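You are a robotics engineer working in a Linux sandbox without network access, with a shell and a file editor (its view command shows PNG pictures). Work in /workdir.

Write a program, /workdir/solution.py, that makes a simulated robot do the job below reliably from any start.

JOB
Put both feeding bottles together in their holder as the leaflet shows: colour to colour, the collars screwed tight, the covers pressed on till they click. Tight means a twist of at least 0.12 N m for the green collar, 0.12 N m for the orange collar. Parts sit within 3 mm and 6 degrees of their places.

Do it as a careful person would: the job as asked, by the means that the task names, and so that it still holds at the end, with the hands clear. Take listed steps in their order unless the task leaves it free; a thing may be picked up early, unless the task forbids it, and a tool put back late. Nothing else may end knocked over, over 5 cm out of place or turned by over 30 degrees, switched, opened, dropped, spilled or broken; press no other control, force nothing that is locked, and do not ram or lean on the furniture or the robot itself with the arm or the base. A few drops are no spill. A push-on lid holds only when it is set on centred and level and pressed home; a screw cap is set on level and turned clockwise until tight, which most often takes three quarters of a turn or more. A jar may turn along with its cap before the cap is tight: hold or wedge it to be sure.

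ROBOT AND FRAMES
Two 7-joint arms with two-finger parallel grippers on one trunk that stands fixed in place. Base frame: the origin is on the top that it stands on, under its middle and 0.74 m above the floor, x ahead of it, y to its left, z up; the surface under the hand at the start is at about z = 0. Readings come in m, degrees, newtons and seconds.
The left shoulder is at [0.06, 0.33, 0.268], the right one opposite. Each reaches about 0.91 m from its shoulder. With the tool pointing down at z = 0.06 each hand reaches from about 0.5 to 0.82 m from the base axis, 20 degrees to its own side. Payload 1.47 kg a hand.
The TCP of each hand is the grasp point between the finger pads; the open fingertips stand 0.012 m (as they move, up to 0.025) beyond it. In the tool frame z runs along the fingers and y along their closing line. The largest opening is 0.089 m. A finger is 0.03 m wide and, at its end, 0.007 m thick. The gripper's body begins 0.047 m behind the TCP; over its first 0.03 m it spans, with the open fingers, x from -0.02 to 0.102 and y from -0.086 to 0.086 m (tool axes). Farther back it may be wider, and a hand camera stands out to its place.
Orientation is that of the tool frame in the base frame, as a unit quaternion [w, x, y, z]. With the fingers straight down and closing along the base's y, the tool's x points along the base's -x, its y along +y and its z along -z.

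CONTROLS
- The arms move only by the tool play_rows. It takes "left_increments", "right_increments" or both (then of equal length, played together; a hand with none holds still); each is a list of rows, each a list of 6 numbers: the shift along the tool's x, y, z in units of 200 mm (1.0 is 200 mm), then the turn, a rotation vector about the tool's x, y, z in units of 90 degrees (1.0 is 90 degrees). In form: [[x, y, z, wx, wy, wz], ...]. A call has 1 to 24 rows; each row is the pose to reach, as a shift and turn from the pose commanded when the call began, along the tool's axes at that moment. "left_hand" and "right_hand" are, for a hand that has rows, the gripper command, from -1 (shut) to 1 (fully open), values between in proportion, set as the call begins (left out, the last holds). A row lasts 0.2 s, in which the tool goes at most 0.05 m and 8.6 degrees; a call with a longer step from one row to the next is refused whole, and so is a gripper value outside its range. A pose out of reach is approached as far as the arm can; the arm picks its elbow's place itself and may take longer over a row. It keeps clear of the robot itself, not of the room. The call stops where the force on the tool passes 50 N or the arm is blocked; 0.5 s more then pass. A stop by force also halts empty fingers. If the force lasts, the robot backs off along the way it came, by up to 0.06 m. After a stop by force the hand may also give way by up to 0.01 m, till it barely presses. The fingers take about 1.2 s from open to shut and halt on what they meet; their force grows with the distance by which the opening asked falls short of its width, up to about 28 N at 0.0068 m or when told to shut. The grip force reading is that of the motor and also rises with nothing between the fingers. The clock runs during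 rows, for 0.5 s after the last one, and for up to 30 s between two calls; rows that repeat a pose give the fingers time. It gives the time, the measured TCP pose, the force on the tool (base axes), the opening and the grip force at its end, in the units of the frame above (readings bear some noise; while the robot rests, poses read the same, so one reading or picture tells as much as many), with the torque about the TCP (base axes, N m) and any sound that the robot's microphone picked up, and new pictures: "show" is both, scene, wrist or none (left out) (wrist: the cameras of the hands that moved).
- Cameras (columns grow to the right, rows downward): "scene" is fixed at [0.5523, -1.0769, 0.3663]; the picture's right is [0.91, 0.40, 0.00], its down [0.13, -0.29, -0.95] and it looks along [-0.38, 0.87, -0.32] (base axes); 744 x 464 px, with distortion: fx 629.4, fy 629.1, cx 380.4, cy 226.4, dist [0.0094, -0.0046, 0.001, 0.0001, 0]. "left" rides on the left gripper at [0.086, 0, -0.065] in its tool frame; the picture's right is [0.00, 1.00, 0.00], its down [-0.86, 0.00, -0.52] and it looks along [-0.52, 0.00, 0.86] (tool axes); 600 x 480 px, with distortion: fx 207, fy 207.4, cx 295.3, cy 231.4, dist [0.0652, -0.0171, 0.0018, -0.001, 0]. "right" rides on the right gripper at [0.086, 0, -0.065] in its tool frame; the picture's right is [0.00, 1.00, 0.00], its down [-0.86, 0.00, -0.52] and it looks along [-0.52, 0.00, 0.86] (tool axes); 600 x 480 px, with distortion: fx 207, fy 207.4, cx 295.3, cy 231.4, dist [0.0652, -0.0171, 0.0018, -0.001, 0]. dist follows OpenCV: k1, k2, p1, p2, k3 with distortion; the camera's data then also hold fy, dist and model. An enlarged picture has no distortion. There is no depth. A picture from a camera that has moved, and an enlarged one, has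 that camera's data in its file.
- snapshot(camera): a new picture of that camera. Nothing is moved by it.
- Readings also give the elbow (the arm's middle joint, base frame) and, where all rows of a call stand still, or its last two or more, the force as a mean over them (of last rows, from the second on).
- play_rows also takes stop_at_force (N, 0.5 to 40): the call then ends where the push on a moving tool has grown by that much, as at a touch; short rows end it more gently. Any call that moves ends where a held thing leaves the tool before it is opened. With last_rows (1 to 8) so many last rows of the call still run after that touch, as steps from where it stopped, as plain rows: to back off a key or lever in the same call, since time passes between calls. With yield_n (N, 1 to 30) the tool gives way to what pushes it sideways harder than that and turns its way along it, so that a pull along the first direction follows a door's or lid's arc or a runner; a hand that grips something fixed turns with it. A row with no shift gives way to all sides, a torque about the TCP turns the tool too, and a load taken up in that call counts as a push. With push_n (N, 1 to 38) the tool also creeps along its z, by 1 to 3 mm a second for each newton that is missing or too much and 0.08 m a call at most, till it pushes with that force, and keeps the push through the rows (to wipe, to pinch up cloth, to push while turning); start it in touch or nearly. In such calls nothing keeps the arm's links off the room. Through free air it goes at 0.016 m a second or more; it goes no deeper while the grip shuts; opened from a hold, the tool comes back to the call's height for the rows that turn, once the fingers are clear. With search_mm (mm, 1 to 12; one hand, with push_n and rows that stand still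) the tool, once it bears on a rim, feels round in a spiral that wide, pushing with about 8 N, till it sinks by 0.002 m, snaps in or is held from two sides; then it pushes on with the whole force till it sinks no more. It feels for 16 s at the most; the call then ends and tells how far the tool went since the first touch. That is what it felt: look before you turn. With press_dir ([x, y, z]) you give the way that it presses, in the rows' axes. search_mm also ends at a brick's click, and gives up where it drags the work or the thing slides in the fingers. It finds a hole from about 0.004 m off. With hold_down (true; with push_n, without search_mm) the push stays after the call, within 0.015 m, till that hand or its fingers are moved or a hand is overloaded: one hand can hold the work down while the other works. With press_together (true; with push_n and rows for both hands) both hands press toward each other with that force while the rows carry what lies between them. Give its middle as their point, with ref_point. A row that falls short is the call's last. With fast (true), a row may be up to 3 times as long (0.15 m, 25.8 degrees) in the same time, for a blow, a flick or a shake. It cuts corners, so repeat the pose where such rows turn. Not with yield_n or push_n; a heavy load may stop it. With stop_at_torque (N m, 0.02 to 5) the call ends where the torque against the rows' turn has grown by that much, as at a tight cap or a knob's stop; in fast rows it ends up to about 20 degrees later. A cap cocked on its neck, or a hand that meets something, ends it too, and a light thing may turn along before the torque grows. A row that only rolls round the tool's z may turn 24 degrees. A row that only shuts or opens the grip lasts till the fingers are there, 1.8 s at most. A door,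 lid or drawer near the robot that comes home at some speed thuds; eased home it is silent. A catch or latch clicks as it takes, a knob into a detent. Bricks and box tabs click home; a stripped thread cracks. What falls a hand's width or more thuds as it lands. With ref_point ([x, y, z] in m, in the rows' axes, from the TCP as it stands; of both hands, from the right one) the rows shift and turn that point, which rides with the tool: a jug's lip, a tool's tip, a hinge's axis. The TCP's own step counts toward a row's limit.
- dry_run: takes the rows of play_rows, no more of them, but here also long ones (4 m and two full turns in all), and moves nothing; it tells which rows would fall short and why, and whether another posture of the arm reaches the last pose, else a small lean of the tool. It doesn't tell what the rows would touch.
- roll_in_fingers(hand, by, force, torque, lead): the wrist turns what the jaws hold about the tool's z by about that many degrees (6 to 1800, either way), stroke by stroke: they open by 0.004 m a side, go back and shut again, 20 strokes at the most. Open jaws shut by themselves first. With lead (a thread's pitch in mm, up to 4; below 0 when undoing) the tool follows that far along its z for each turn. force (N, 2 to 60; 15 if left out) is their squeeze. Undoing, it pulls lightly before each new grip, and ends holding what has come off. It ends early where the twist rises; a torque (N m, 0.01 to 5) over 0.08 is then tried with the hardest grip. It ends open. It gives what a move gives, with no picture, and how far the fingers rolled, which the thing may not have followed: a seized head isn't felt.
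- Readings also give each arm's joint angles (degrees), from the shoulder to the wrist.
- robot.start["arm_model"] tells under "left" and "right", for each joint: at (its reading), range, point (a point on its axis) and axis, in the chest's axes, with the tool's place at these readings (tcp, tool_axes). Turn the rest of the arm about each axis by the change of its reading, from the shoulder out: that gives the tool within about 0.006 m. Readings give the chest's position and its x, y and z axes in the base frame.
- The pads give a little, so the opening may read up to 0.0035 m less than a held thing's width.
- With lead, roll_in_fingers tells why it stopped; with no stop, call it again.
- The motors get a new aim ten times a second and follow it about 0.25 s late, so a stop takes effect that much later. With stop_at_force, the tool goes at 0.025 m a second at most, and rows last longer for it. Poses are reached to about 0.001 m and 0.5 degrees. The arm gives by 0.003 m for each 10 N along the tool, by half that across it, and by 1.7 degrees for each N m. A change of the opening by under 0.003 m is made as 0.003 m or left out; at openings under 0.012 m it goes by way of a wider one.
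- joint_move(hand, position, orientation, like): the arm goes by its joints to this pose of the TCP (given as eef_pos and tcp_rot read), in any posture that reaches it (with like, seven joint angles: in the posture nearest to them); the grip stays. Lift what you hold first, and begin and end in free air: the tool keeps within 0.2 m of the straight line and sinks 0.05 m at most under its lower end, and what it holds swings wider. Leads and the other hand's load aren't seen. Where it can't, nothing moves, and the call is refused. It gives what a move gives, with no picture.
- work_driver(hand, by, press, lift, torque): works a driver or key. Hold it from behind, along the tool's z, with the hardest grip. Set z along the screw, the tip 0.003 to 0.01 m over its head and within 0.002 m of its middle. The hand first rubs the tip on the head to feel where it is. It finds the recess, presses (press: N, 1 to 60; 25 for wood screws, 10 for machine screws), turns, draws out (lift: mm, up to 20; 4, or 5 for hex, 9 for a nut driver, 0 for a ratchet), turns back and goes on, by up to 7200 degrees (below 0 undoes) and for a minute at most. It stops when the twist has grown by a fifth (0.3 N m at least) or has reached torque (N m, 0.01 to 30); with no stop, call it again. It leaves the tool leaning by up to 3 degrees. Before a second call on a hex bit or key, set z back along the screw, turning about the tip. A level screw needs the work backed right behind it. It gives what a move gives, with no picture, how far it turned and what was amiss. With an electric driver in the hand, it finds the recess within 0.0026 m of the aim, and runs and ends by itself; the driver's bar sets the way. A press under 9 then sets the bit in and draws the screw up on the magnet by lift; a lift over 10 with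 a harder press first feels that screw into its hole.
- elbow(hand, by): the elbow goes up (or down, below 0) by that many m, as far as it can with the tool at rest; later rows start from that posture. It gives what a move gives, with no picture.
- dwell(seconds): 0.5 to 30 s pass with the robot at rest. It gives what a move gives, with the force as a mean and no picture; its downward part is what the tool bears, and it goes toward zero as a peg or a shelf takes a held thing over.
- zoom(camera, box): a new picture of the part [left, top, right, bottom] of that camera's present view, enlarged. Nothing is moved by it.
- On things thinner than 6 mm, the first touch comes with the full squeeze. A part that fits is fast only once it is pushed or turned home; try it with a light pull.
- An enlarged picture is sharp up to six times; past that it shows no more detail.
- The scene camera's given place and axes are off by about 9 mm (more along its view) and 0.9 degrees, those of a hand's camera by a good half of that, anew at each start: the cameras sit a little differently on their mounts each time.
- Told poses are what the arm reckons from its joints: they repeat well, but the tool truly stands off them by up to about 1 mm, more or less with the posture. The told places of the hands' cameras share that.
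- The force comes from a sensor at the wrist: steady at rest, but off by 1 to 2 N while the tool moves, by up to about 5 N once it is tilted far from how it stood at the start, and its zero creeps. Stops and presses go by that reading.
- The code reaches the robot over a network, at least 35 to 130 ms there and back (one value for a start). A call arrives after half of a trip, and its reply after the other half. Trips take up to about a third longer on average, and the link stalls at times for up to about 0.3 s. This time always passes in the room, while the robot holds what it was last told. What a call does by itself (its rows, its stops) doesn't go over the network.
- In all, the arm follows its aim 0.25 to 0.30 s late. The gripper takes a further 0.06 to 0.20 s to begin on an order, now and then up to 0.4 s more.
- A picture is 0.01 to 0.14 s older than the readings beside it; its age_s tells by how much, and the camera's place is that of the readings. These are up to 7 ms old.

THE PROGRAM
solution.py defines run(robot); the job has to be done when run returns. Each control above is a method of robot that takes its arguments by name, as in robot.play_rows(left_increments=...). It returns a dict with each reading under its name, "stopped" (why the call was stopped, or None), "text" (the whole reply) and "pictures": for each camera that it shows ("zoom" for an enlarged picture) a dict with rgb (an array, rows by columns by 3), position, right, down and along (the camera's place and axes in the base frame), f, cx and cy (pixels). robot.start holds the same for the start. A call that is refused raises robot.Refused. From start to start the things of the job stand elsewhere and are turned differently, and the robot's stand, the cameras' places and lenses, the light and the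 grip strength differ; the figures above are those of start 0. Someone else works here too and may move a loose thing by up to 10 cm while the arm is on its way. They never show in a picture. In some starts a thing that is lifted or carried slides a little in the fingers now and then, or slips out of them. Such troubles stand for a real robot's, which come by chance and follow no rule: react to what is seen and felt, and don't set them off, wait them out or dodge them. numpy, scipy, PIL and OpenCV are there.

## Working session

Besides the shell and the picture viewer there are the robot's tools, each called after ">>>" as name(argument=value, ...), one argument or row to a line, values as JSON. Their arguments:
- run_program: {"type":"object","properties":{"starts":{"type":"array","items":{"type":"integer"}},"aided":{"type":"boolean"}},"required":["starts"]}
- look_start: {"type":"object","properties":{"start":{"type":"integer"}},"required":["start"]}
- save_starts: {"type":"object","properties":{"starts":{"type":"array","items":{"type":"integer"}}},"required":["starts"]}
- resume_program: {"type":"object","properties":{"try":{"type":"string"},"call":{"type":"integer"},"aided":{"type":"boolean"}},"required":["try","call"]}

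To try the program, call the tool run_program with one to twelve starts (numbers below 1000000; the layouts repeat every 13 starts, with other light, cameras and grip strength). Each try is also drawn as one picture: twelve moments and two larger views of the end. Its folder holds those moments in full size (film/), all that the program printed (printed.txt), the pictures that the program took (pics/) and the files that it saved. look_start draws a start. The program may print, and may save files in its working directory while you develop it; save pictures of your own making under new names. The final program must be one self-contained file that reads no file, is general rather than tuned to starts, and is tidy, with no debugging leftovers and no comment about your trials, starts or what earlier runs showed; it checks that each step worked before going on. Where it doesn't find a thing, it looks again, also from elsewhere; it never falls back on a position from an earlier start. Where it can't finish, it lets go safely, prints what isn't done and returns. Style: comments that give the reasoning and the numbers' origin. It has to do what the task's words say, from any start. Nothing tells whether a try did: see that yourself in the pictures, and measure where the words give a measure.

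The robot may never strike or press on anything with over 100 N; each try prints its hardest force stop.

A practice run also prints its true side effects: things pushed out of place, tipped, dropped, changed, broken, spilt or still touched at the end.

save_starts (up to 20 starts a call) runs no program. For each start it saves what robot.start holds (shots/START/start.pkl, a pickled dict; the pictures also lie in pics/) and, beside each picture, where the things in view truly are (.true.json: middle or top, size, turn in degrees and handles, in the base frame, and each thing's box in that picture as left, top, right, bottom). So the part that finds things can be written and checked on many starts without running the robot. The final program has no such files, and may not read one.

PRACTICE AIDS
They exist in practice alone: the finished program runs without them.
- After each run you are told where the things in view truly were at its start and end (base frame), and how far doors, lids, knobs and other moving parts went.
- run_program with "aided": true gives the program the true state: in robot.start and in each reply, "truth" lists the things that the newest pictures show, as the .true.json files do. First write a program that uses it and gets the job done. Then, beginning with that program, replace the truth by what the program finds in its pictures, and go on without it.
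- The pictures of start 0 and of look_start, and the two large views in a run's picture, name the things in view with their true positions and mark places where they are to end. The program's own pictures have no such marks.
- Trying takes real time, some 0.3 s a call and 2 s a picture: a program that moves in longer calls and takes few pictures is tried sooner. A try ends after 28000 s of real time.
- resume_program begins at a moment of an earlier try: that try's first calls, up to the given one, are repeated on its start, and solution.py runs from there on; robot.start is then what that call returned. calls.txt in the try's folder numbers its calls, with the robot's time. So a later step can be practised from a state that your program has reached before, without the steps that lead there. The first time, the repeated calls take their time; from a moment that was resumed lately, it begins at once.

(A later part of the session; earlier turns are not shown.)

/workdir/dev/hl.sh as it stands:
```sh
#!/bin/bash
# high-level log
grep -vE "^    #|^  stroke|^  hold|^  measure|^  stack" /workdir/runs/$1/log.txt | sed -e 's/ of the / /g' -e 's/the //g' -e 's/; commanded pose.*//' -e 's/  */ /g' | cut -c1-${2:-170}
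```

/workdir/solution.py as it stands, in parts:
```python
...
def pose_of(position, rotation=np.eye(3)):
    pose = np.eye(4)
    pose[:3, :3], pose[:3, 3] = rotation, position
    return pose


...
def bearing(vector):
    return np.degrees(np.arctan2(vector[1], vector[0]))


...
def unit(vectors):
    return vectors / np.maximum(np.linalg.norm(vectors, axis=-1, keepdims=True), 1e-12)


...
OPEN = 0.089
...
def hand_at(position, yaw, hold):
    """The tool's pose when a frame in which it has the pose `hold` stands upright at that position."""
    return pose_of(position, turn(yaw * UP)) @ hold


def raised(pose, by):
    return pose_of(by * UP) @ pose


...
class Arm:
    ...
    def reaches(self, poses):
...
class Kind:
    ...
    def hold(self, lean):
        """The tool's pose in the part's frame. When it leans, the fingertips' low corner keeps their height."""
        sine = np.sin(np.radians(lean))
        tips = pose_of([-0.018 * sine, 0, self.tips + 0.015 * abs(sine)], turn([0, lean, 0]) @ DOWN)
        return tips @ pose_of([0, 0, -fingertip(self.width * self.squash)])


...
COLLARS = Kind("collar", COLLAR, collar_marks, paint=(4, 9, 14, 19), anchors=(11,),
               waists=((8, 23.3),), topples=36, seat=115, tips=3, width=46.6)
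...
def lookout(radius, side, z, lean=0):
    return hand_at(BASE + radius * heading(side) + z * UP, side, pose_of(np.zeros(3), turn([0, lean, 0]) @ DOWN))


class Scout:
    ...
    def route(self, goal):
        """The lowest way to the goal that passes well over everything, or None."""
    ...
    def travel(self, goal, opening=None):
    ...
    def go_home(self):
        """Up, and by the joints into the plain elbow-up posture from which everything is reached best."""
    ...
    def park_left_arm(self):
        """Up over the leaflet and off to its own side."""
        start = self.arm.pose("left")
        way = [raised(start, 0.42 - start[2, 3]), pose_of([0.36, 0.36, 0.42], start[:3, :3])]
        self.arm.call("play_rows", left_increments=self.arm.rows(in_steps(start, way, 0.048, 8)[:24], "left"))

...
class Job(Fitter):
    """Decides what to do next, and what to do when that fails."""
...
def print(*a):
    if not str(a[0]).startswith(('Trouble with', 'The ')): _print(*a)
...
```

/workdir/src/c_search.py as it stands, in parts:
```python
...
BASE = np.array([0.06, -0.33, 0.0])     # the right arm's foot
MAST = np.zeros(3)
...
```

```bash
cd /workdir
for s in 113 102 108 112; do echo "== $s"; dev/hl.sh 057_start$s 190 | grep -E "TEST|DRAW|inspect|TROUBLE|pick_|shove|set_down" | grep -v "TEST drop" | sed -e 's/ pics\[[0-9, ]*\]//' -e "s/feedin'\|feedi'//g" | head -34; done
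```

```text
== 113
pick_standing green bottle #82
TESTWEDGE green bottle wedge 8 foot [ 180.8 -264.3 20.8]
 inspect: no views [ 152. -276. 30.]
 inspect green bottle at [ 180.8 -264.6 86. ] -> mid [ 180.2 -265.5 64.8] tilt 0 to -33 s=0.57 15s true [ 181. -265. 64.] tilt 0
pick_standing orange bottle #122
pick_standing vent tube green bottle #142
TESTWEDGE vent tube green bottle drop 6 foot [ 177.3 -260.9 142.4]
 inspect vent tube green bottle at [ 152. -256. 110.] -> mid [ 179.7 -265.7 82.8] tilt 0 to -18 s=0.46 10s true [ 180. -265. 83.] tilt 0
pick_standing vent tube orange bottle #179
TESTWEDGE vent tube orange bottle drop 0 foot [ 255.5 -342.5 113.8]
 inspect vent tube orange bottle at [ 236. -328. 100.] -> mid [ 259. -338. 76.8] tilt 1 to -102 s=0.27 10s true [ 260. -341. 83.] tilt 0
 inspect vent tube orange bottle at [ 259.4 -342.4 118. ] -> mid [ 258.9 -341.6 83. ] tilt 0 to 55 s=0.50 5s true [ 260. -341. 83.] tilt 0
pick_standing teat green bottle #222
TESTWEDGE teat green bottle drop 6 foot [ 180.2 -266.9 168.3]
 inspect teat green bottle at [ 204. -348. 20.] -> mid [ 207.1 -339.4 19.1] tilt 107 to 75 s=0.65 4s true [ 208. -339. 18.] tilt 107
shove_out teat green bottle #278
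 inspect teat green bottle at [ 193.6 -336. 21.5] -> mid [ 205.9 -338.3 18.8] tilt 107 to 77 s=0.74 3s true [ 206. -338. 18.] tilt 107
shove_out teat green bottle #312
 inspect teat green bottle at [ 192.7 -335. 21.3] -> mid [ 204. -336.8 19. ] tilt 107 to 80 s=0.73 2s true [ 205. -336. 18.] tilt 107
shove_out teat green bottle #344
 inspect teat green bottle at [ 191.3 -333.5 21.4] -> mid [ 202.7 -335.7 19.3] tilt 107 to 84 s=0.69 5s true [ 203. -335. 18.] tilt 107
shove_out teat green bottle #380
 inspect teat green bottle at [ 190.5 -332.5 21.8] -> mid [ 201.7 -335.6 19.6] tilt 107 to 85 s=0.72 5s true [ 202. -335. 18.] tilt 107
shove_out teat green bottle #411
 inspect teat green bottle at [ 189.7 -332.4 22. ] -> mid [ 201. -335.6 20.1] tilt 102 to 86 s=0.64 5s true [ 201. -334. 18.] tilt 107
shove_out teat green bottle #445
 inspect teat green bottle at [ 189. -332.6 21.8] -> mid [ 200.8 -335.1 19.1] tilt 107 to 87 s=0.72 5s true [ 201. -334. 18.] tilt 107
shove_out teat green bottle #476
 inspect teat green bottle at [ 189. -332. 21.6] -> mid [ 201.5 -335.8 21.2] tilt 102 to 85 s=0.63 5s true [ 201. -334. 18.] tilt 107
shove_out teat green bottle #507
 inspect teat green bottle at [ 189.5 -332.9 22.9] -> mid [ 200.9 -335.1 19.7] tilt 107 to 87 s=0.71 5s true [ 201. -334. 18.] tilt 107
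shove_out teat green bottle #538
 inspect teat green bottle at [ 189.2 -332. 22.2] -> mid [ 201.1 -335.2 19.4] tilt 107 to 87 s=0.69 5s true [ 201. -334. 18.] tilt 107
shove_out teat green bottle #569
== 102
pick_standing green bottle #38
pick_standing orange bottle #57
TESTWEDGE orange bottle wedge 10 foot [ 270.9 -337.1 24.9]
 inspect orange bottle at [ 280. -336. 10.] -> mid [ 263.1 -341.5 73.1] tilt 10 to -151 s=0.58 17s true [ 264. -341. 73.] tilt 9
pick_fallen orange bottle #94
 inspect orange bottle at [ 271. -336.7 86.6] -> mid [ 270.8 -336.4 64.3] tilt 1 to -82 s=0.53 14s true [ 272. -337. 64.] tilt 0
pick_standing vent tube green bottle #111
TESTWEDGE vent tube green bottle drop 4 foot [ 217. -244.6 131.2]
 inspect vent tube green bottle at [ 188. -216. 100.] -> mid [ 195.1 -270.6 42.3] tilt 121 to 127 s=0.18 7s true [ 218. -241. 83.] tilt 0
 inspect vent tube green bottle at [ 216.1 -241. 118. ] -> mid [ 217. -241.8 83.2] tilt 1 to 72 s=0.47 5s true [ 218. -241. 83.] tilt 0
pick_standing vent tube orange bottle #154
TESTWEDGE vent tube orange bottle drop 3 foot [ 272.1 -336.2 116.9]
 inspect vent tube orange bottle at [ 236. -320. 90.] -> mid [ 253.9 -266.9 17.3] tilt 78 to -81 s=0.16 7s true [ 218. -241. 83.] tilt 0
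 inspect vent tube orange bottle at [ 270.9 -336.8 118. ] -> mid [ 275.1 -327.1 158.4] tilt 163 to -110 s=0.45 5s true [ 273. -337. 83.] tilt 0
pick_fallen vent tube orange bottle #195
set_down vent tube orange bottle #200
 inspect vent tube orange bottle at [ 295.2 -489.7 22.2] -> mid [ 277.4 -524.8 16.9] tilt 76 to 62 s=0.13 3s true [ 265. -513. 17.] tilt 78
 TROUBLE vent tube orange bottle is not where it was let go
 inspect vent tube orange bottle at [ 292. -492. 20.] -> mid [ 266. -514.6 13.2] tilt 71 to 42 s=0.20 4s true [ 265. -513. 17.] tilt 78
 inspect: nothing at [ 270.9 -336.8 118. ] [69, 70] [([0.218, -0.241, 0.083], 0), ([0.265, -0.513, 0.017], 78)]
 inspect vent tube orange bottle at [ 308. -460. 60.] -> mid [ 262.4 -510.4 14.2] tilt 79 to 36 s=0.24 7s true [ 265. -513. 17.] tilt 78
 inspect vent tube orange bottle at [ 292. -496. 20.] -> mid [ 270.9 -488. 51. ] tilt 149 to -4 s=0.13 4s true [ 265. -513. 17.] tilt 78
 inspect vent tube orange bottle at [ 328. -488. 60.] -> mid [ 265. -516.6 22.6] tilt 86 to 44 s=0.23 8s true [ 265. -513. 17.] tilt 78
 inspect vent tube orange bottle at [ 316. -524. 80.] -> mid [ 273.5 -491.7 54.7] tilt 152 to -6 s=0.17 7s true [ 265. -513. 17.] tilt 78
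 inspect: nothing at [ 368. -464. 120.] [85, 86] [([0.218, -0.241, 0.083], 0), ([0.265, -0.513, 0.017], 78)]
 TROUBLE vent tube orange bottle is nowhere to be seen
 inspect vent tube orange bottle at [ 292. -492. 20.] -> mid [ 282.8 -515.4 48.3] tilt 137 to 72 s=0.14 4s true [ 265. -513. 17.] tilt 78
 inspect: nothing at [ 270.9 -336.8 118. ] [94, 95] [([0.218, -0.241, 0.083], 0), ([0.265, -0.513, 0.017], 78)]
 inspect vent tube orange bottle at [ 300. -456. 60.] -> mid [ 266.2 -515.7 17.4] tilt 76 to 43 s=0.27 7s true [ 265. -513. 17.] tilt 78
 inspect vent tube orange bottle at [ 292. -496. 20.] -> mid [ 287. -502.4 44.3] tilt 167 to 112 s=0.18 6s true [ 265. -513. 17.] tilt 78
 inspect vent tube orange bottle at [ 328. -496. 80.] -> mid [ 262. -510.8 19.4] tilt 79 to 33 s=0.23 7s true [ 265. -513. 17.] tilt 78
 inspect: nothing at [ 364. -504. 130.] [108, 109] [([0.218, -0.241, 0.083], 0), ([0.265, -0.513, 0.017], 78)]
 TROUBLE vent tube orange bottle is nowhere to be seen
 inspect vent tube orange bottle at [ 292. -496. 20.] -> mid [ 270.8 -487.7 50.5] tilt 148 to -3 s=0.13 4s true [ 265. -513. 17.] tilt 78
== 108
pick_standing green bottle #42
TESTWEDGE green bottle wedge 11 foot [ 216.7 -241.4 27.8]
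 inspect green bottle at [ 204. -244. 10.] -> mid [ 226.9 -237.5 73.9] tilt 13 to 19 s=0.61 16s true [ 227. -238. 74.] tilt 13
pick_fallen green bottle #79
 inspect green bottle at [ 217.2 -240.8 87.7] -> mid [ 216.8 -241.8 64.4] tilt 1 to -27 s=0.56 13s true [ 218. -243. 64.] tilt 0
pick_standing orange bottle #97
TESTWEDGE orange bottle wedge 12 foot [ 284.4 -329.4 33.4]
 inspect orange bottle at [ 272. -352. 30.] -> mid [ 284. -330.2 64.3] tilt 0 to 44 s=0.55 19s true [ 284. -331. 64.] tilt 0
pick_standing vent tube green bottle #136
TESTWEDGE vent tube green bottle drop 5 foot [ 216.1 -242.9 144.9]
 inspect vent tube green bottle at [ 188. -216. 100.] -> mid [ 186.3 -236.1 56.1] tilt 166 to -174 s=0.20 8s true [ 217. -242. 83.] tilt 0
 inspect vent tube green bottle at [ 217.2 -242.3 118. ] -> mid [ 216.6 -241.7 82.7] tilt 0 to 98 s=0.51 5s true [ 217. -242. 83.] tilt 0
pick_standing vent tube orange bottle #179
TESTWEDGE vent tube orange bottle drop 3 foot [ 288.8 -334.4 147.4]
 inspect vent tube orange bottle at [ 296. -364. 100.] -> mid [ 263.3 -350.8 65.7] tilt 165 to -122 s=0.17 8s true [ 286. -330. 83.] tilt 0
 inspect vent tube orange bottle at [ 284.2 -330.1 118. ] -> mid [ 285.3 -329.4 83.2] tilt 0 to -90 s=0.45 5s true [ 286. -330. 83.] tilt 0
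pick_standing teat green bottle #222
pick_standing teat orange bottle #243
pick_standing green collar #267
 TROUBLE fingers met something at green collar
shove_out green collar #495
 TROUBLE no way to take green collar
 inspect green collar at [ 24. -84. 10.] -> mid [ 11.5 -90.4 11.3] tilt 0 to 17 s=0.66 2s true [ 12. -91. 11.] tilt 0
shove_out green collar #791
 TROUBLE no way to take green collar
 inspect green collar at [ 20. -80. 10.] -> mid [ 11.7 -90.5 11.2] tilt 0 to 35 s=0.66 2s true [ 12. -91. 11.] tilt 0
pick_standing green collar #867
 TROUBLE fingers met something at green collar
 inspect green collar at [ 24. -84. 10.] -> mid [ 11.6 -90.4 11.1] tilt 0 to 30 s=0.67 2s true [ 12. -91. 11.] tilt 0
shove_out green collar #1110
 TROUBLE no way to take green collar
 inspect green collar at [ 24. -84. 10.] -> mid [ 11.4 -90.2 11.4] tilt 0 to -5 s=0.67 2s true [ 12. -91. 11.] tilt 0
shove_out green collar #1388
 TROUBLE no way to take green collar
== 112
pick_standing green bottle #66
pick_standing orange bottle #84
TESTWEDGE orange bottle wedge 12 foot [ 310.6 -355.9 25.6]
 inspect orange bottle at [ 312. -368. 20.] -> mid [ 318.5 -345. 75.8] tilt 13 to 59 s=0.60 19s true [ 318. -346. 76.] tilt 13
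pick_fallen orange bottle #121
 inspect orange bottle at [ 311.8 -354.9 86.7] -> mid [ 311.9 -354.8 63.9] tilt 1 to -87 s=0.55 15s true [ 311. -356. 64.] tilt 0
pick_standing vent tube green bottle #139
TESTWEDGE vent tube green bottle drop 4 foot [ 228.1 -281.7 139.7]
 inspect vent tube green bottle at [ 200. -264. 100.] -> mid [ 203.9 -252.4 69.7] tilt 149 to -117 s=0.22 7s true [ 231. -281. 83.] tilt 0
 inspect vent tube green bottle at [ 231.8 -279.9 118. ] -> mid [ 231.4 -280.5 82.6] tilt 0 to 82 s=0.49 5s true [ 231. -281. 83.] tilt 0
pick_standing vent tube orange bottle #182
TESTWEDGE vent tube orange bottle drop 6 foot [ 312.8 -355.8 142.2]
 inspect vent tube orange bottle at [ 296. -388. 90.] -> mid [ 292.3 -342.4 112.4] tilt 126 to -49 s=0.22 10s true [ 312. -356. 83.] tilt 0
 inspect vent tube orange bottle at [ 312. -355.2 118. ] -> mid [ 313.1 -355.2 82.8] tilt 0 to 82 s=0.48 5s true [ 312. -356. 83.] tilt 0
pick_standing teat green bottle #225
pick_standing teat orange bottle #246
 TROUBLE part slipped out fingers
 inspect: nothing at [ 312. -356. 60.] [74, 75] [([0.231, -0.281, 0.144], 0), ([0.43, -0.785, -0.719], 0)]
 inspect: nothing at [ 312. -355.2 135. ] [76, 77] [([0.231, -0.281, 0.144], 0), ([0.43, -0.785, -0.719], 0)]
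 inspect: nothing at [ 316. -320. 90.] [78, 79] [([0.231, -0.281, 0.144], 0), ([0.43, -0.785, -0.719], 0)]
 inspect: no views [ 308. -392. 20.]
 inspect: nothing at [ 344. -380. 50.] [80, 81] [([0.231, -0.281, 0.144], 0), ([0.43, -0.785, -0.719], 0)]
 TROUBLE teat orange bottle is nowhere to be seen
 inspect: nothing at [ 308. -352. 60.] [93, 94] [([0.231, -0.281, 0.144], 0), ([0.43, -0.785, -0.719], 0)]
 inspect: nothing at [ 312. -355.2 135. ] [95, 96] [([0.231, -0.281, 0.144], 0), ([0.43, -0.785, -0.719], 0)]
 inspect: nothing at [ 312. -316. 100.] [97, 98] [([0.231, -0.281, 0.144], 0), ([0.43, -0.785, -0.719], 0)]
 inspect: no views [ 332. -380. 50.]
 inspect: no views [ 292. -384. 20.]
 inspect: no views [444. -8. 10.]
 TROUBLE teat orange bottle is nowhere to be seen
 inspect: nothing at [ 320. -368. 70.] [110, 111] [([0.231, -0.281, 0.144], 0), ([0.43, -0.785, -0.719], 0)]
 inspect: nothing at [ 312. -355.2 135. ] [112, 113] [([0.231, -0.281, 0.144], 0), ([0.43, -0.785, -0.719], 0)]
 inspect: nothing at [ 296. -340. 80.] [114, 115] [([0.231, -0.281, 0.144], 0), ([0.43, -0.785, -0.719], 0)]
 inspect: no views [ 332. -332. 80.]
```

```bash
cd /workdir; grep -n -A12 "pick_standing green collar #267" runs/057_start108/log.txt | cut -c1-330; grep -B12 "pick_standing green collar #267" runs/057_start108/log.txt | cut -c1-250; echo; grep -A10 "pick_standing green collar #867" runs/057_start108/log.txt | cut -c1-330; echo; for r in runs/0[2-5]*_start{108,95,82,69,56,121}; do [ -f $r/log.txt ] && { echo $r; grep -m1 -A5 "pick_standing green collar" $r/log.txt | grep "#.* t=" | cut -c1-160; }; done; grep -n "MAST" src/*.py
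```

```text
213:pick_standing green collar #267
214-    #268 t=391.6 [9, 0.5] p=[ 12.  -89.3 151.4] tw=-30 ln=0.2 F=[0.0, -0.1, 0.2] T=0.01 w=66.4 g=0.1 e=467  
215-  measure green collar pic78 moved=[ 0.5 -0.2] score=0.69 err=[-0.2  0.4  0. ] tilt=0
216-    #270 t=393.7 [5] p=[ 11.6 -90.6  54. ] tw=-30 ln=0.1 F=[0.0, 0.0, 0.4] T=0.02 w=66.4 g=0.1 e=536  
217-    #271 t=395.6 [6, 6] p=[ 11.6 -90.7  29.3] tw=-30 ln=0.2 F=[0.0, -0.1, 0.5] T=0.02 w=66.4 g=0.0 e=555  
218-  TROUBLE the fingers met something at the green collar
219-    #272 t=397.7 [] p=[ 11.6 -90.7  29.3] tw=-30 ln=0.2 F=[0.1, -0.1, 0.5] T=0.01 w=66.4 g=0.0 e=555  
220-look_round  #272
221-    #274 t=400.8 [8] p=[ 11.2 -89.8 339.5] tw=-30 ln=0.1 F=[-0.4, 0.1, 0.5] T=0.02 w=66.4 g=0.1 e=491  
222-    #275 t=403.6 [] p=[ 385.6 -482.6  359.9] tw=-0 ln=0.1 F=[0.2, 0.1, 0.5] T=0.02 w=66.4 g=0.0 e=559  
223-    #276 t=405.0 [3, 1.0] p=[ 392.2 -561.9  299.7] tw=0 ln=0.1 F=[0.0, -0.1, 0.3] T=0.02 w=88.8 g=0.1 e=565  
224-    #278 t=408.5 [13, 1.0] p=[ 275.8 -113.7  299.3] tw=-0 ln=0.4 F=[0.0, -0.1, 0.0] T=0.01 w=88.8 g=0.1 e=528  
225-    #280 t=410.1 [4, 1.0] p=[102.9 -89.2 240.2] tw=0 ln=0.3 F=[0.1, 0.0, 0.3] T=0.01 w=88.8 g=0.0 e=463  
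  hold pic76 hold=[ 0.7  0.  29.5] exact=True  true-mine middle (tool) [ 0.6 -0.1 -1. ] tilt 1
    #255 t=380.2 [2] p=[ 285.6 -330.1  174.2] tw=-30 ln=0.4 F=[0.0, -0.1, 0.1] T=0.01 w=17.9 g=27.9 e=490  
    #256 t=381.4 [3, 5] p=[ 285.8 -329.7  162.2] tw=-30 ln=0.1 F=[-0.1, 0.2, 0.3] T=0.02 w=17.9 g=28.3 e=495  
    #257 t=382.7 [1, -0.38] p=[ 285.7 -329.8  162. ] tw=-30 ln=0.1 F=[-0.1, 0.1, 0.5] T=0.01 w=27.2 g=0.1 e=495  
    #258 t=384.8 [] p=[ 285.8 -329.8  162. ] tw=-30 ln=0.1 F=[-0.1, 0.2, 0.5] T=0.02 w=27.2 g=0.1 e=495  
    #259 t=386.0 [1, -0.07] p=[ 285.7 -329.8  162. ] tw=-30 ln=0.1 F=[0.0, 0.0, 0.5] T=0.02 w=41.2 g=0.0 e=495  
    #260 t=387.3 [3] p=[ 285.5 -329.9  219.3] tw=-30 ln=0.1 F=[0.1, 0.2, 0.1] T=0.01 w=41.2 g=0.1 e=486  
  stack teat of the orange bottle pic77 moved=[0.2 0. ] scores=[0.62, 0.71] top=[-0.  0.] err=[0.1 0.4 0. ] tilt=0
    #262 t=388.5 [] p=[ 285.6 -329.8  219. ] tw=-30 ln=0.1 F=[0.1, 0.0, 0.1] T=0.01 w=41.2 g=0.1 e=486 ['right hand out of reach, approached as far as the arm can: row 1'] 
    #263 dry: : row 9, 10, 11 (row 9: the arm would meet the robot's body; short by 0.007 m and 2.0 degrees; no clear posture reaches 
    #264 dry: : row 9, 10 (row 9: the arm would meet the robot's body; short by 0.057 m and 0.0 degrees; no clear posture reaches the 
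    #265 dry: : row 10, 11, 12 (row 10: the arm would meet the robot's body; short by 0.025 m and 6.0 degrees; no clear posture reache
pick_standing green collar #267

pick_standing green collar #867
    #868 t=564.5 [8, 0.5] p=[ 11.9 -89.5 149.7] tw=-30 ln=0.3 F=[0.3, -0.5, 0.3] T=0.01 w=66.9 g=0.1 e=410  
  measure green collar pic96 moved=[-0.1 -0.3] score=0.68 err=[-0.4  0.2  0. ] tilt=0
    #870 t=566.6 [4] p=[ 12.3 -91.1  55.4] tw=-30 ln=0.0 F=[0.0, -0.5, 0.1] T=0.01 w=66.9 g=0.0 e=535  
    #871 t=568.5 [6, 6] p=[ 12.  -90.6  29.8] tw=-30 ln=0.1 F=[0.1, -0.2, 0.4] T=0.01 w=66.9 g=0.0 e=554 ["right hand out of reach, approached as far as the arm can: row 6 (row 6: the arm would meet the robot's body; "] 
  TROUBLE the fingers met something at the green collar
    #872 t=570.6 [] p=[ 11.9 -90.6  29.9] tw=-30 ln=0.1 F=[0.1, -0.3, 0.3] T=0.01 w=66.9 g=0.0 e=554  
look_round  #872
    #874 t=572.9 [8] p=[ 10.8 -90.8 340.5] tw=-30 ln=0.3 F=[0.1, 0.1, 0.3] T=0.01 w=66.9 g=0.0 e=489  
    #875 t=575.5 [] p=[ 386.7 -482.9  359.7] tw=0 ln=0.1 F=[0.3, -0.5, 0.6] T=0.01 w=66.9 g=0.2 e=559  
    #876 t=576.9 [3, 1.0] p=[ 391.5 -561.9  300. ] tw=-0 ln=0.3 F=[0.2, -0.3, 0.2] T=0.01 w=88.8 g=0.0 e=565  

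runs/052_start108
runs/057_start108
    #268 t=391.6 [9, 0.5] p=[ 12.  -89.3 151.4] tw=-30 ln=0.2 F=[0.0, -0.1, 0.2] T=0.01 w=66.4 g=0.1 e=467  
    #270 t=393.7 [5] p=[ 11.6 -90.6  54. ] tw=-30 ln=0.1 F=[0.0, 0.0, 0.4] T=0.02 w=66.4 g=0.1 e=536  
    #271 t=395.6 [6, 6] p=[ 11.6 -90.7  29.3] tw=-30 ln=0.2 F=[0.0, -0.1, 0.5] T=0.02 w=66.4 g=0.0 e=555  
runs/035_start82
    #193 t=207.8 [11, 0.5] p=[ 12.3 -90.4 151.1] tw=-45 ln=0.3 F=[0.1, -0.4, -0.1] T=0.0 w=66.5 g=0.1 e=482  
    #195 t=209.6 [5] p=[ 12.6 -91.1  55. ] tw=-45 ln=0.4 F=[-0.4, -0.1, -0.4] T=0.0 w=66.5 g=0.1 e=536  
    #196 t=211.5 [6, 6] p=[ 12.6 -91.1  26. ] tw=-45 ln=0.4 F=[0.1, 0.2, -0.2] T=0.01 w=66.5 g=0.1 e=557  
runs/029_start69
runs/030_start69
runs/031_start69
runs/033_start69
runs/034_start69
runs/028_start56
    #186 t=195.6 [11, 0.5] p=[ 11.3 -93.1 151.2] tw=-45 ln=0.2 F=[0.0, 0.0, 0.1] T=0.01 w=66.4 g=0.0 e=446  
src/c_search.py:6:MAST = np.zeros(3)
src/c_search.py:16:    return (from_base > 0.065) & (from_base < 0.8) & (np.linalg.norm(GRID - MAST[:2], axis=-1) > 0.06)
src/d_arm.py:55:    a, b, mast = polar(start), polar(goal), bearing(MAST - BASE)
```

```bash
cd /workdir; sed -n '/pick_standing green collar #267/,/shove_out green collar #495/p' runs/057_start108/log.txt | grep "dry:" | sed -e 's/.*(row [0-9]*: //' -e 's/; short.*//' | sort | uniq -c; sed -n '/pick_standing green collar #267/,/shove_out green collar #495/p' runs/057_start108/log.txt | grep -v "dry:" | tail -14 | cut -c1-260; sed -n '/pick_standing green collar #267/,/shove_out green collar #495/p' runs/057_start108/log.txt | grep "dry:" | head -5; grep -c "fingers met something" runs/0*/log.txt | grep -v ":0"
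```

```text
      3 joint 2, 4 at its end (1 is at the shoulder)
      1 joint 4 at its end (1 is at the shoulder)
    206 the arm would meet the robot's body
    #270 t=393.7 [5] p=[ 11.6 -90.6  54. ] tw=-30 ln=0.1 F=[0.0, 0.0, 0.4] T=0.02 w=66.4 g=0.1 e=536  
    #271 t=395.6 [6, 6] p=[ 11.6 -90.7  29.3] tw=-30 ln=0.2 F=[0.0, -0.1, 0.5] T=0.02 w=66.4 g=0.0 e=555  
  TROUBLE the fingers met something at the green collar
    #272 t=397.7 [] p=[ 11.6 -90.7  29.3] tw=-30 ln=0.2 F=[0.1, -0.1, 0.5] T=0.01 w=66.4 g=0.0 e=555  
look_round  #272
    #274 t=400.8 [8] p=[ 11.2 -89.8 339.5] tw=-30 ln=0.1 F=[-0.4, 0.1, 0.5] T=0.02 w=66.4 g=0.1 e=491  
    #275 t=403.6 [] p=[ 385.6 -482.6  359.9] tw=-0 ln=0.1 F=[0.2, 0.1, 0.5] T=0.02 w=66.4 g=0.0 e=559  
    #276 t=405.0 [3, 1.0] p=[ 392.2 -561.9  299.7] tw=0 ln=0.1 F=[0.0, -0.1, 0.3] T=0.02 w=88.8 g=0.1 e=565  
    #278 t=408.5 [13, 1.0] p=[ 275.8 -113.7  299.3] tw=-0 ln=0.4 F=[0.0, -0.1, 0.0] T=0.01 w=88.8 g=0.1 e=528  
    #280 t=410.1 [4, 1.0] p=[102.9 -89.2 240.2] tw=0 ln=0.3 F=[0.1, 0.0, 0.3] T=0.01 w=88.8 g=0.0 e=463  
    #282 t=411.6 [4, 1.0] p=[ -53.2 -135.   220. ] tw=-0 ln=0.3 F=[0.0, 0.1, -0.3] T=0.02 w=88.8 g=0.0 e=401  
    #284 t=415.4 [15, 1.0] p=[ 385.1 -301.   299.1] tw=-0 ln=0.1 F=[0.0, 0.0, 0.2] T=0.02 w=88.8 g=0.3 e=547  
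  found ['socg [216, -242]', 'soco [285, -330]', 'colg [12, -91]', 'colo [400, -517]', 'covg [113, -13]', 'covo [445, -426]'] missing []
shove_out green collar #495
    #286 dry: : row 7, 8, 9 (row 7: the arm would meet the robot's body; short by 0.009 m and 2.0 degrees; no clear posture reaches th
    #287 dry: : row 8, 9, 10 (row 8: the arm would meet the robot's body; short by 0.026 m and 6.0 degrees; no clear posture reaches t
    #288 dry: : row 9, 10, 11 (row 9: the arm would meet the robot's body; short by 0.029 m and 6.0 degrees; another posture of the ar
    #289 dry: : row 12, 13 (row 12: the arm would meet the robot's body; short by 0.04 m and 0.0 degrees; no clear posture reaches the
    #290 dry: : row 12, 13, 14 (row 12: the arm would meet the robot's body; short by 0.007 m and 0.0 degrees; no clear posture reache
runs/026_start47/log.txt:1
runs/027_start53/log.txt:9
runs/028_start65/log.txt:2
runs/028_start66/log.txt:1
runs/029_start69/log.txt:1
runs/030_start68/log.txt:1
runs/039_start77/log.txt:3
runs/052_start111/log.txt:2
runs/054_start117/log.txt:3
runs/056_start116/log.txt:1
runs/057_start108/log.txt:2
```

```bash
cd /workdir; cat > dev/e9.py <<'E'
def run(robot):
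    job = Job(robot); job.park_left_arm(); job.go_home(); job.travel(lookout(0.30, 15, 0.30), OPEN)
    for pos in (np.array([0.012, -0.091, 0]),):
        side = bearing(pos - BASE); print('at', pos, 'twist:', list(range(-150, 151, 15)))
        for lean in (-30, -15, 0, 10, 20, 32):
            row = ''
            for tw in range(-150, 151, 15):
                pose = hand_at(pos, side + tw, COLLARS.hold(lean)); way = job.route(raised(pose, 0.125)); n = 0
                for shift in (0, 0.01, 0.025):
                    if way is None or not job.arm.reaches(way + [pose, pose_of(shift * unit(MAST - pos)) @ pose]): break
                    n += 1
                row += ' ' + ('?' if way is None else '.123'[n])
            print(f'lean {lean:4}', row)
E
cat src/[a-z]_*.py dev/e9.py > solution.py; sed -n 1,20p src/c_search.py
```

```text
# ---------------------------------------------------------------- finding things on the table

BASE = np.array([0.06, -0.33, 0.0])     # the right arm's foot
MAST = np.zeros(3)
CELL = 4 * MM
GRID = np.stack(np.meshgrid(np.arange(-0.2, 0.88, CELL), np.arange(-0.92, 0.36, CELL), indexing="ij"), -1)
LEAFLET_WIDTH, LEAFLET_DEPTH, LEAFLET_HEIGHT = 0.42, 0.193, 0.265
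SOCKET_PITCH = 0.11


def near_the_arm():
    """The cells within the arm's reach that the robot itself does not stand on."""
    from_base = np.linalg.norm(GRID - BASE[:2], axis=-1)
    return (from_base > 0.065) & (from_base < 0.8) & (np.linalg.norm(GRID - MAST[:2], axis=-1) > 0.06)


def table_colour(views):
    """The table fills most of the ground round the arm, so the median there is its colour."""
```

>>> run_program(
  starts=[108],
  aided=true,
)

```text
start 108: the program ran to its end; ended at 24 s after 140 calls; force stops 0; side effects: none; picture: runs/058_start108/film.png
truly, at the start (base frame, m): bottle holder middle [0.251, -0.285, 0.017], turned -53.0 degrees; green feeding bottle middle [0.192, -0.081, 0.056], turned -45.0 degrees; vent tube middle [0.322, -0.195, 0.059], turned -45.0 degrees; teat middle [0.159, -0.15, 0.021], turned -18.0 degrees; orange feeding bottle middle [0.404, -0.364, 0.056], turned -47.0 degrees; vent tube middle [0.371, -0.244, 0.059], turned -45.0 degrees; teat middle [0.26, -0.461, 0.021], turned -79.0 degrees; green collar middle [0.012, -0.091, 0.011], turned 44.0 degrees; green teat cover middle [0.113, -0.015, 0.023], turned 34.0 degrees; orange collar middle [0.4, -0.517, 0.011], turned 15.0 degrees; orange teat cover middle [0.445, -0.428, 0.023], turned 61.0 degrees; feeding bottle leaflet middle [0.444, -0.08, 0.133], turned -50.0 degrees; drying stand middle [0.346, -0.219, 0.022], turned -45.0 degrees
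truly, at the end (base frame, m): bottle holder middle [0.251, -0.285, 0.017], turned -53.0 degrees; green feeding bottle middle [0.192, -0.081, 0.056], turned -45.0 degrees; vent tube middle [0.322, -0.195, 0.059], turned -45.0 degrees; teat middle [0.159, -0.15, 0.021], turned -18.0 degrees; orange feeding bottle middle [0.404, -0.364, 0.056], turned -47.0 degrees; vent tube middle [0.371, -0.244, 0.059], turned -45.0 degrees; teat middle [0.26, -0.461, 0.021], turned -79.0 degrees; green collar middle [0.012, -0.091, 0.011], turned 44.0 degrees; green teat cover middle [0.113, -0.015, 0.023], turned 34.0 degrees; orange collar middle [0.4, -0.517, 0.011], turned 15.0 degrees; orange teat cover middle [0.445, -0.428, 0.023], turned 61.0 degrees; feeding bottle leaflet middle [0.444, -0.08, 0.133], turned -50.0 degrees; drying stand middle [0.346, -0.219, 0.022], turned -45.0 degrees; tea set leaflet middle [0.257, 0.54, 0.133], turned 135.0 degrees
at [ 0.012 -0.091  0.   ] twist: [-150, -135, -120, -105, -90, -75, -60, -45, -30, -15, 0, 15, 30, 45, 60, 75, 90, 105, 120, 135, 150]
lean  -30  . . . . . . . . . . . . . . . . . . . . .
lean  -15  . . . . . . . . 2 . . . 2 . . . . . . . .
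lean    0  2 . . . . . . 1 1 . . . . . . . . . . . .
lean   10  2 . . . . . . . . . . . . . . . . . . . .
lean   20  . . . . . . . . . . . . . . . . . . . . .
lean   32  . . . . . . . . . . . . . . . . . . . . .
```

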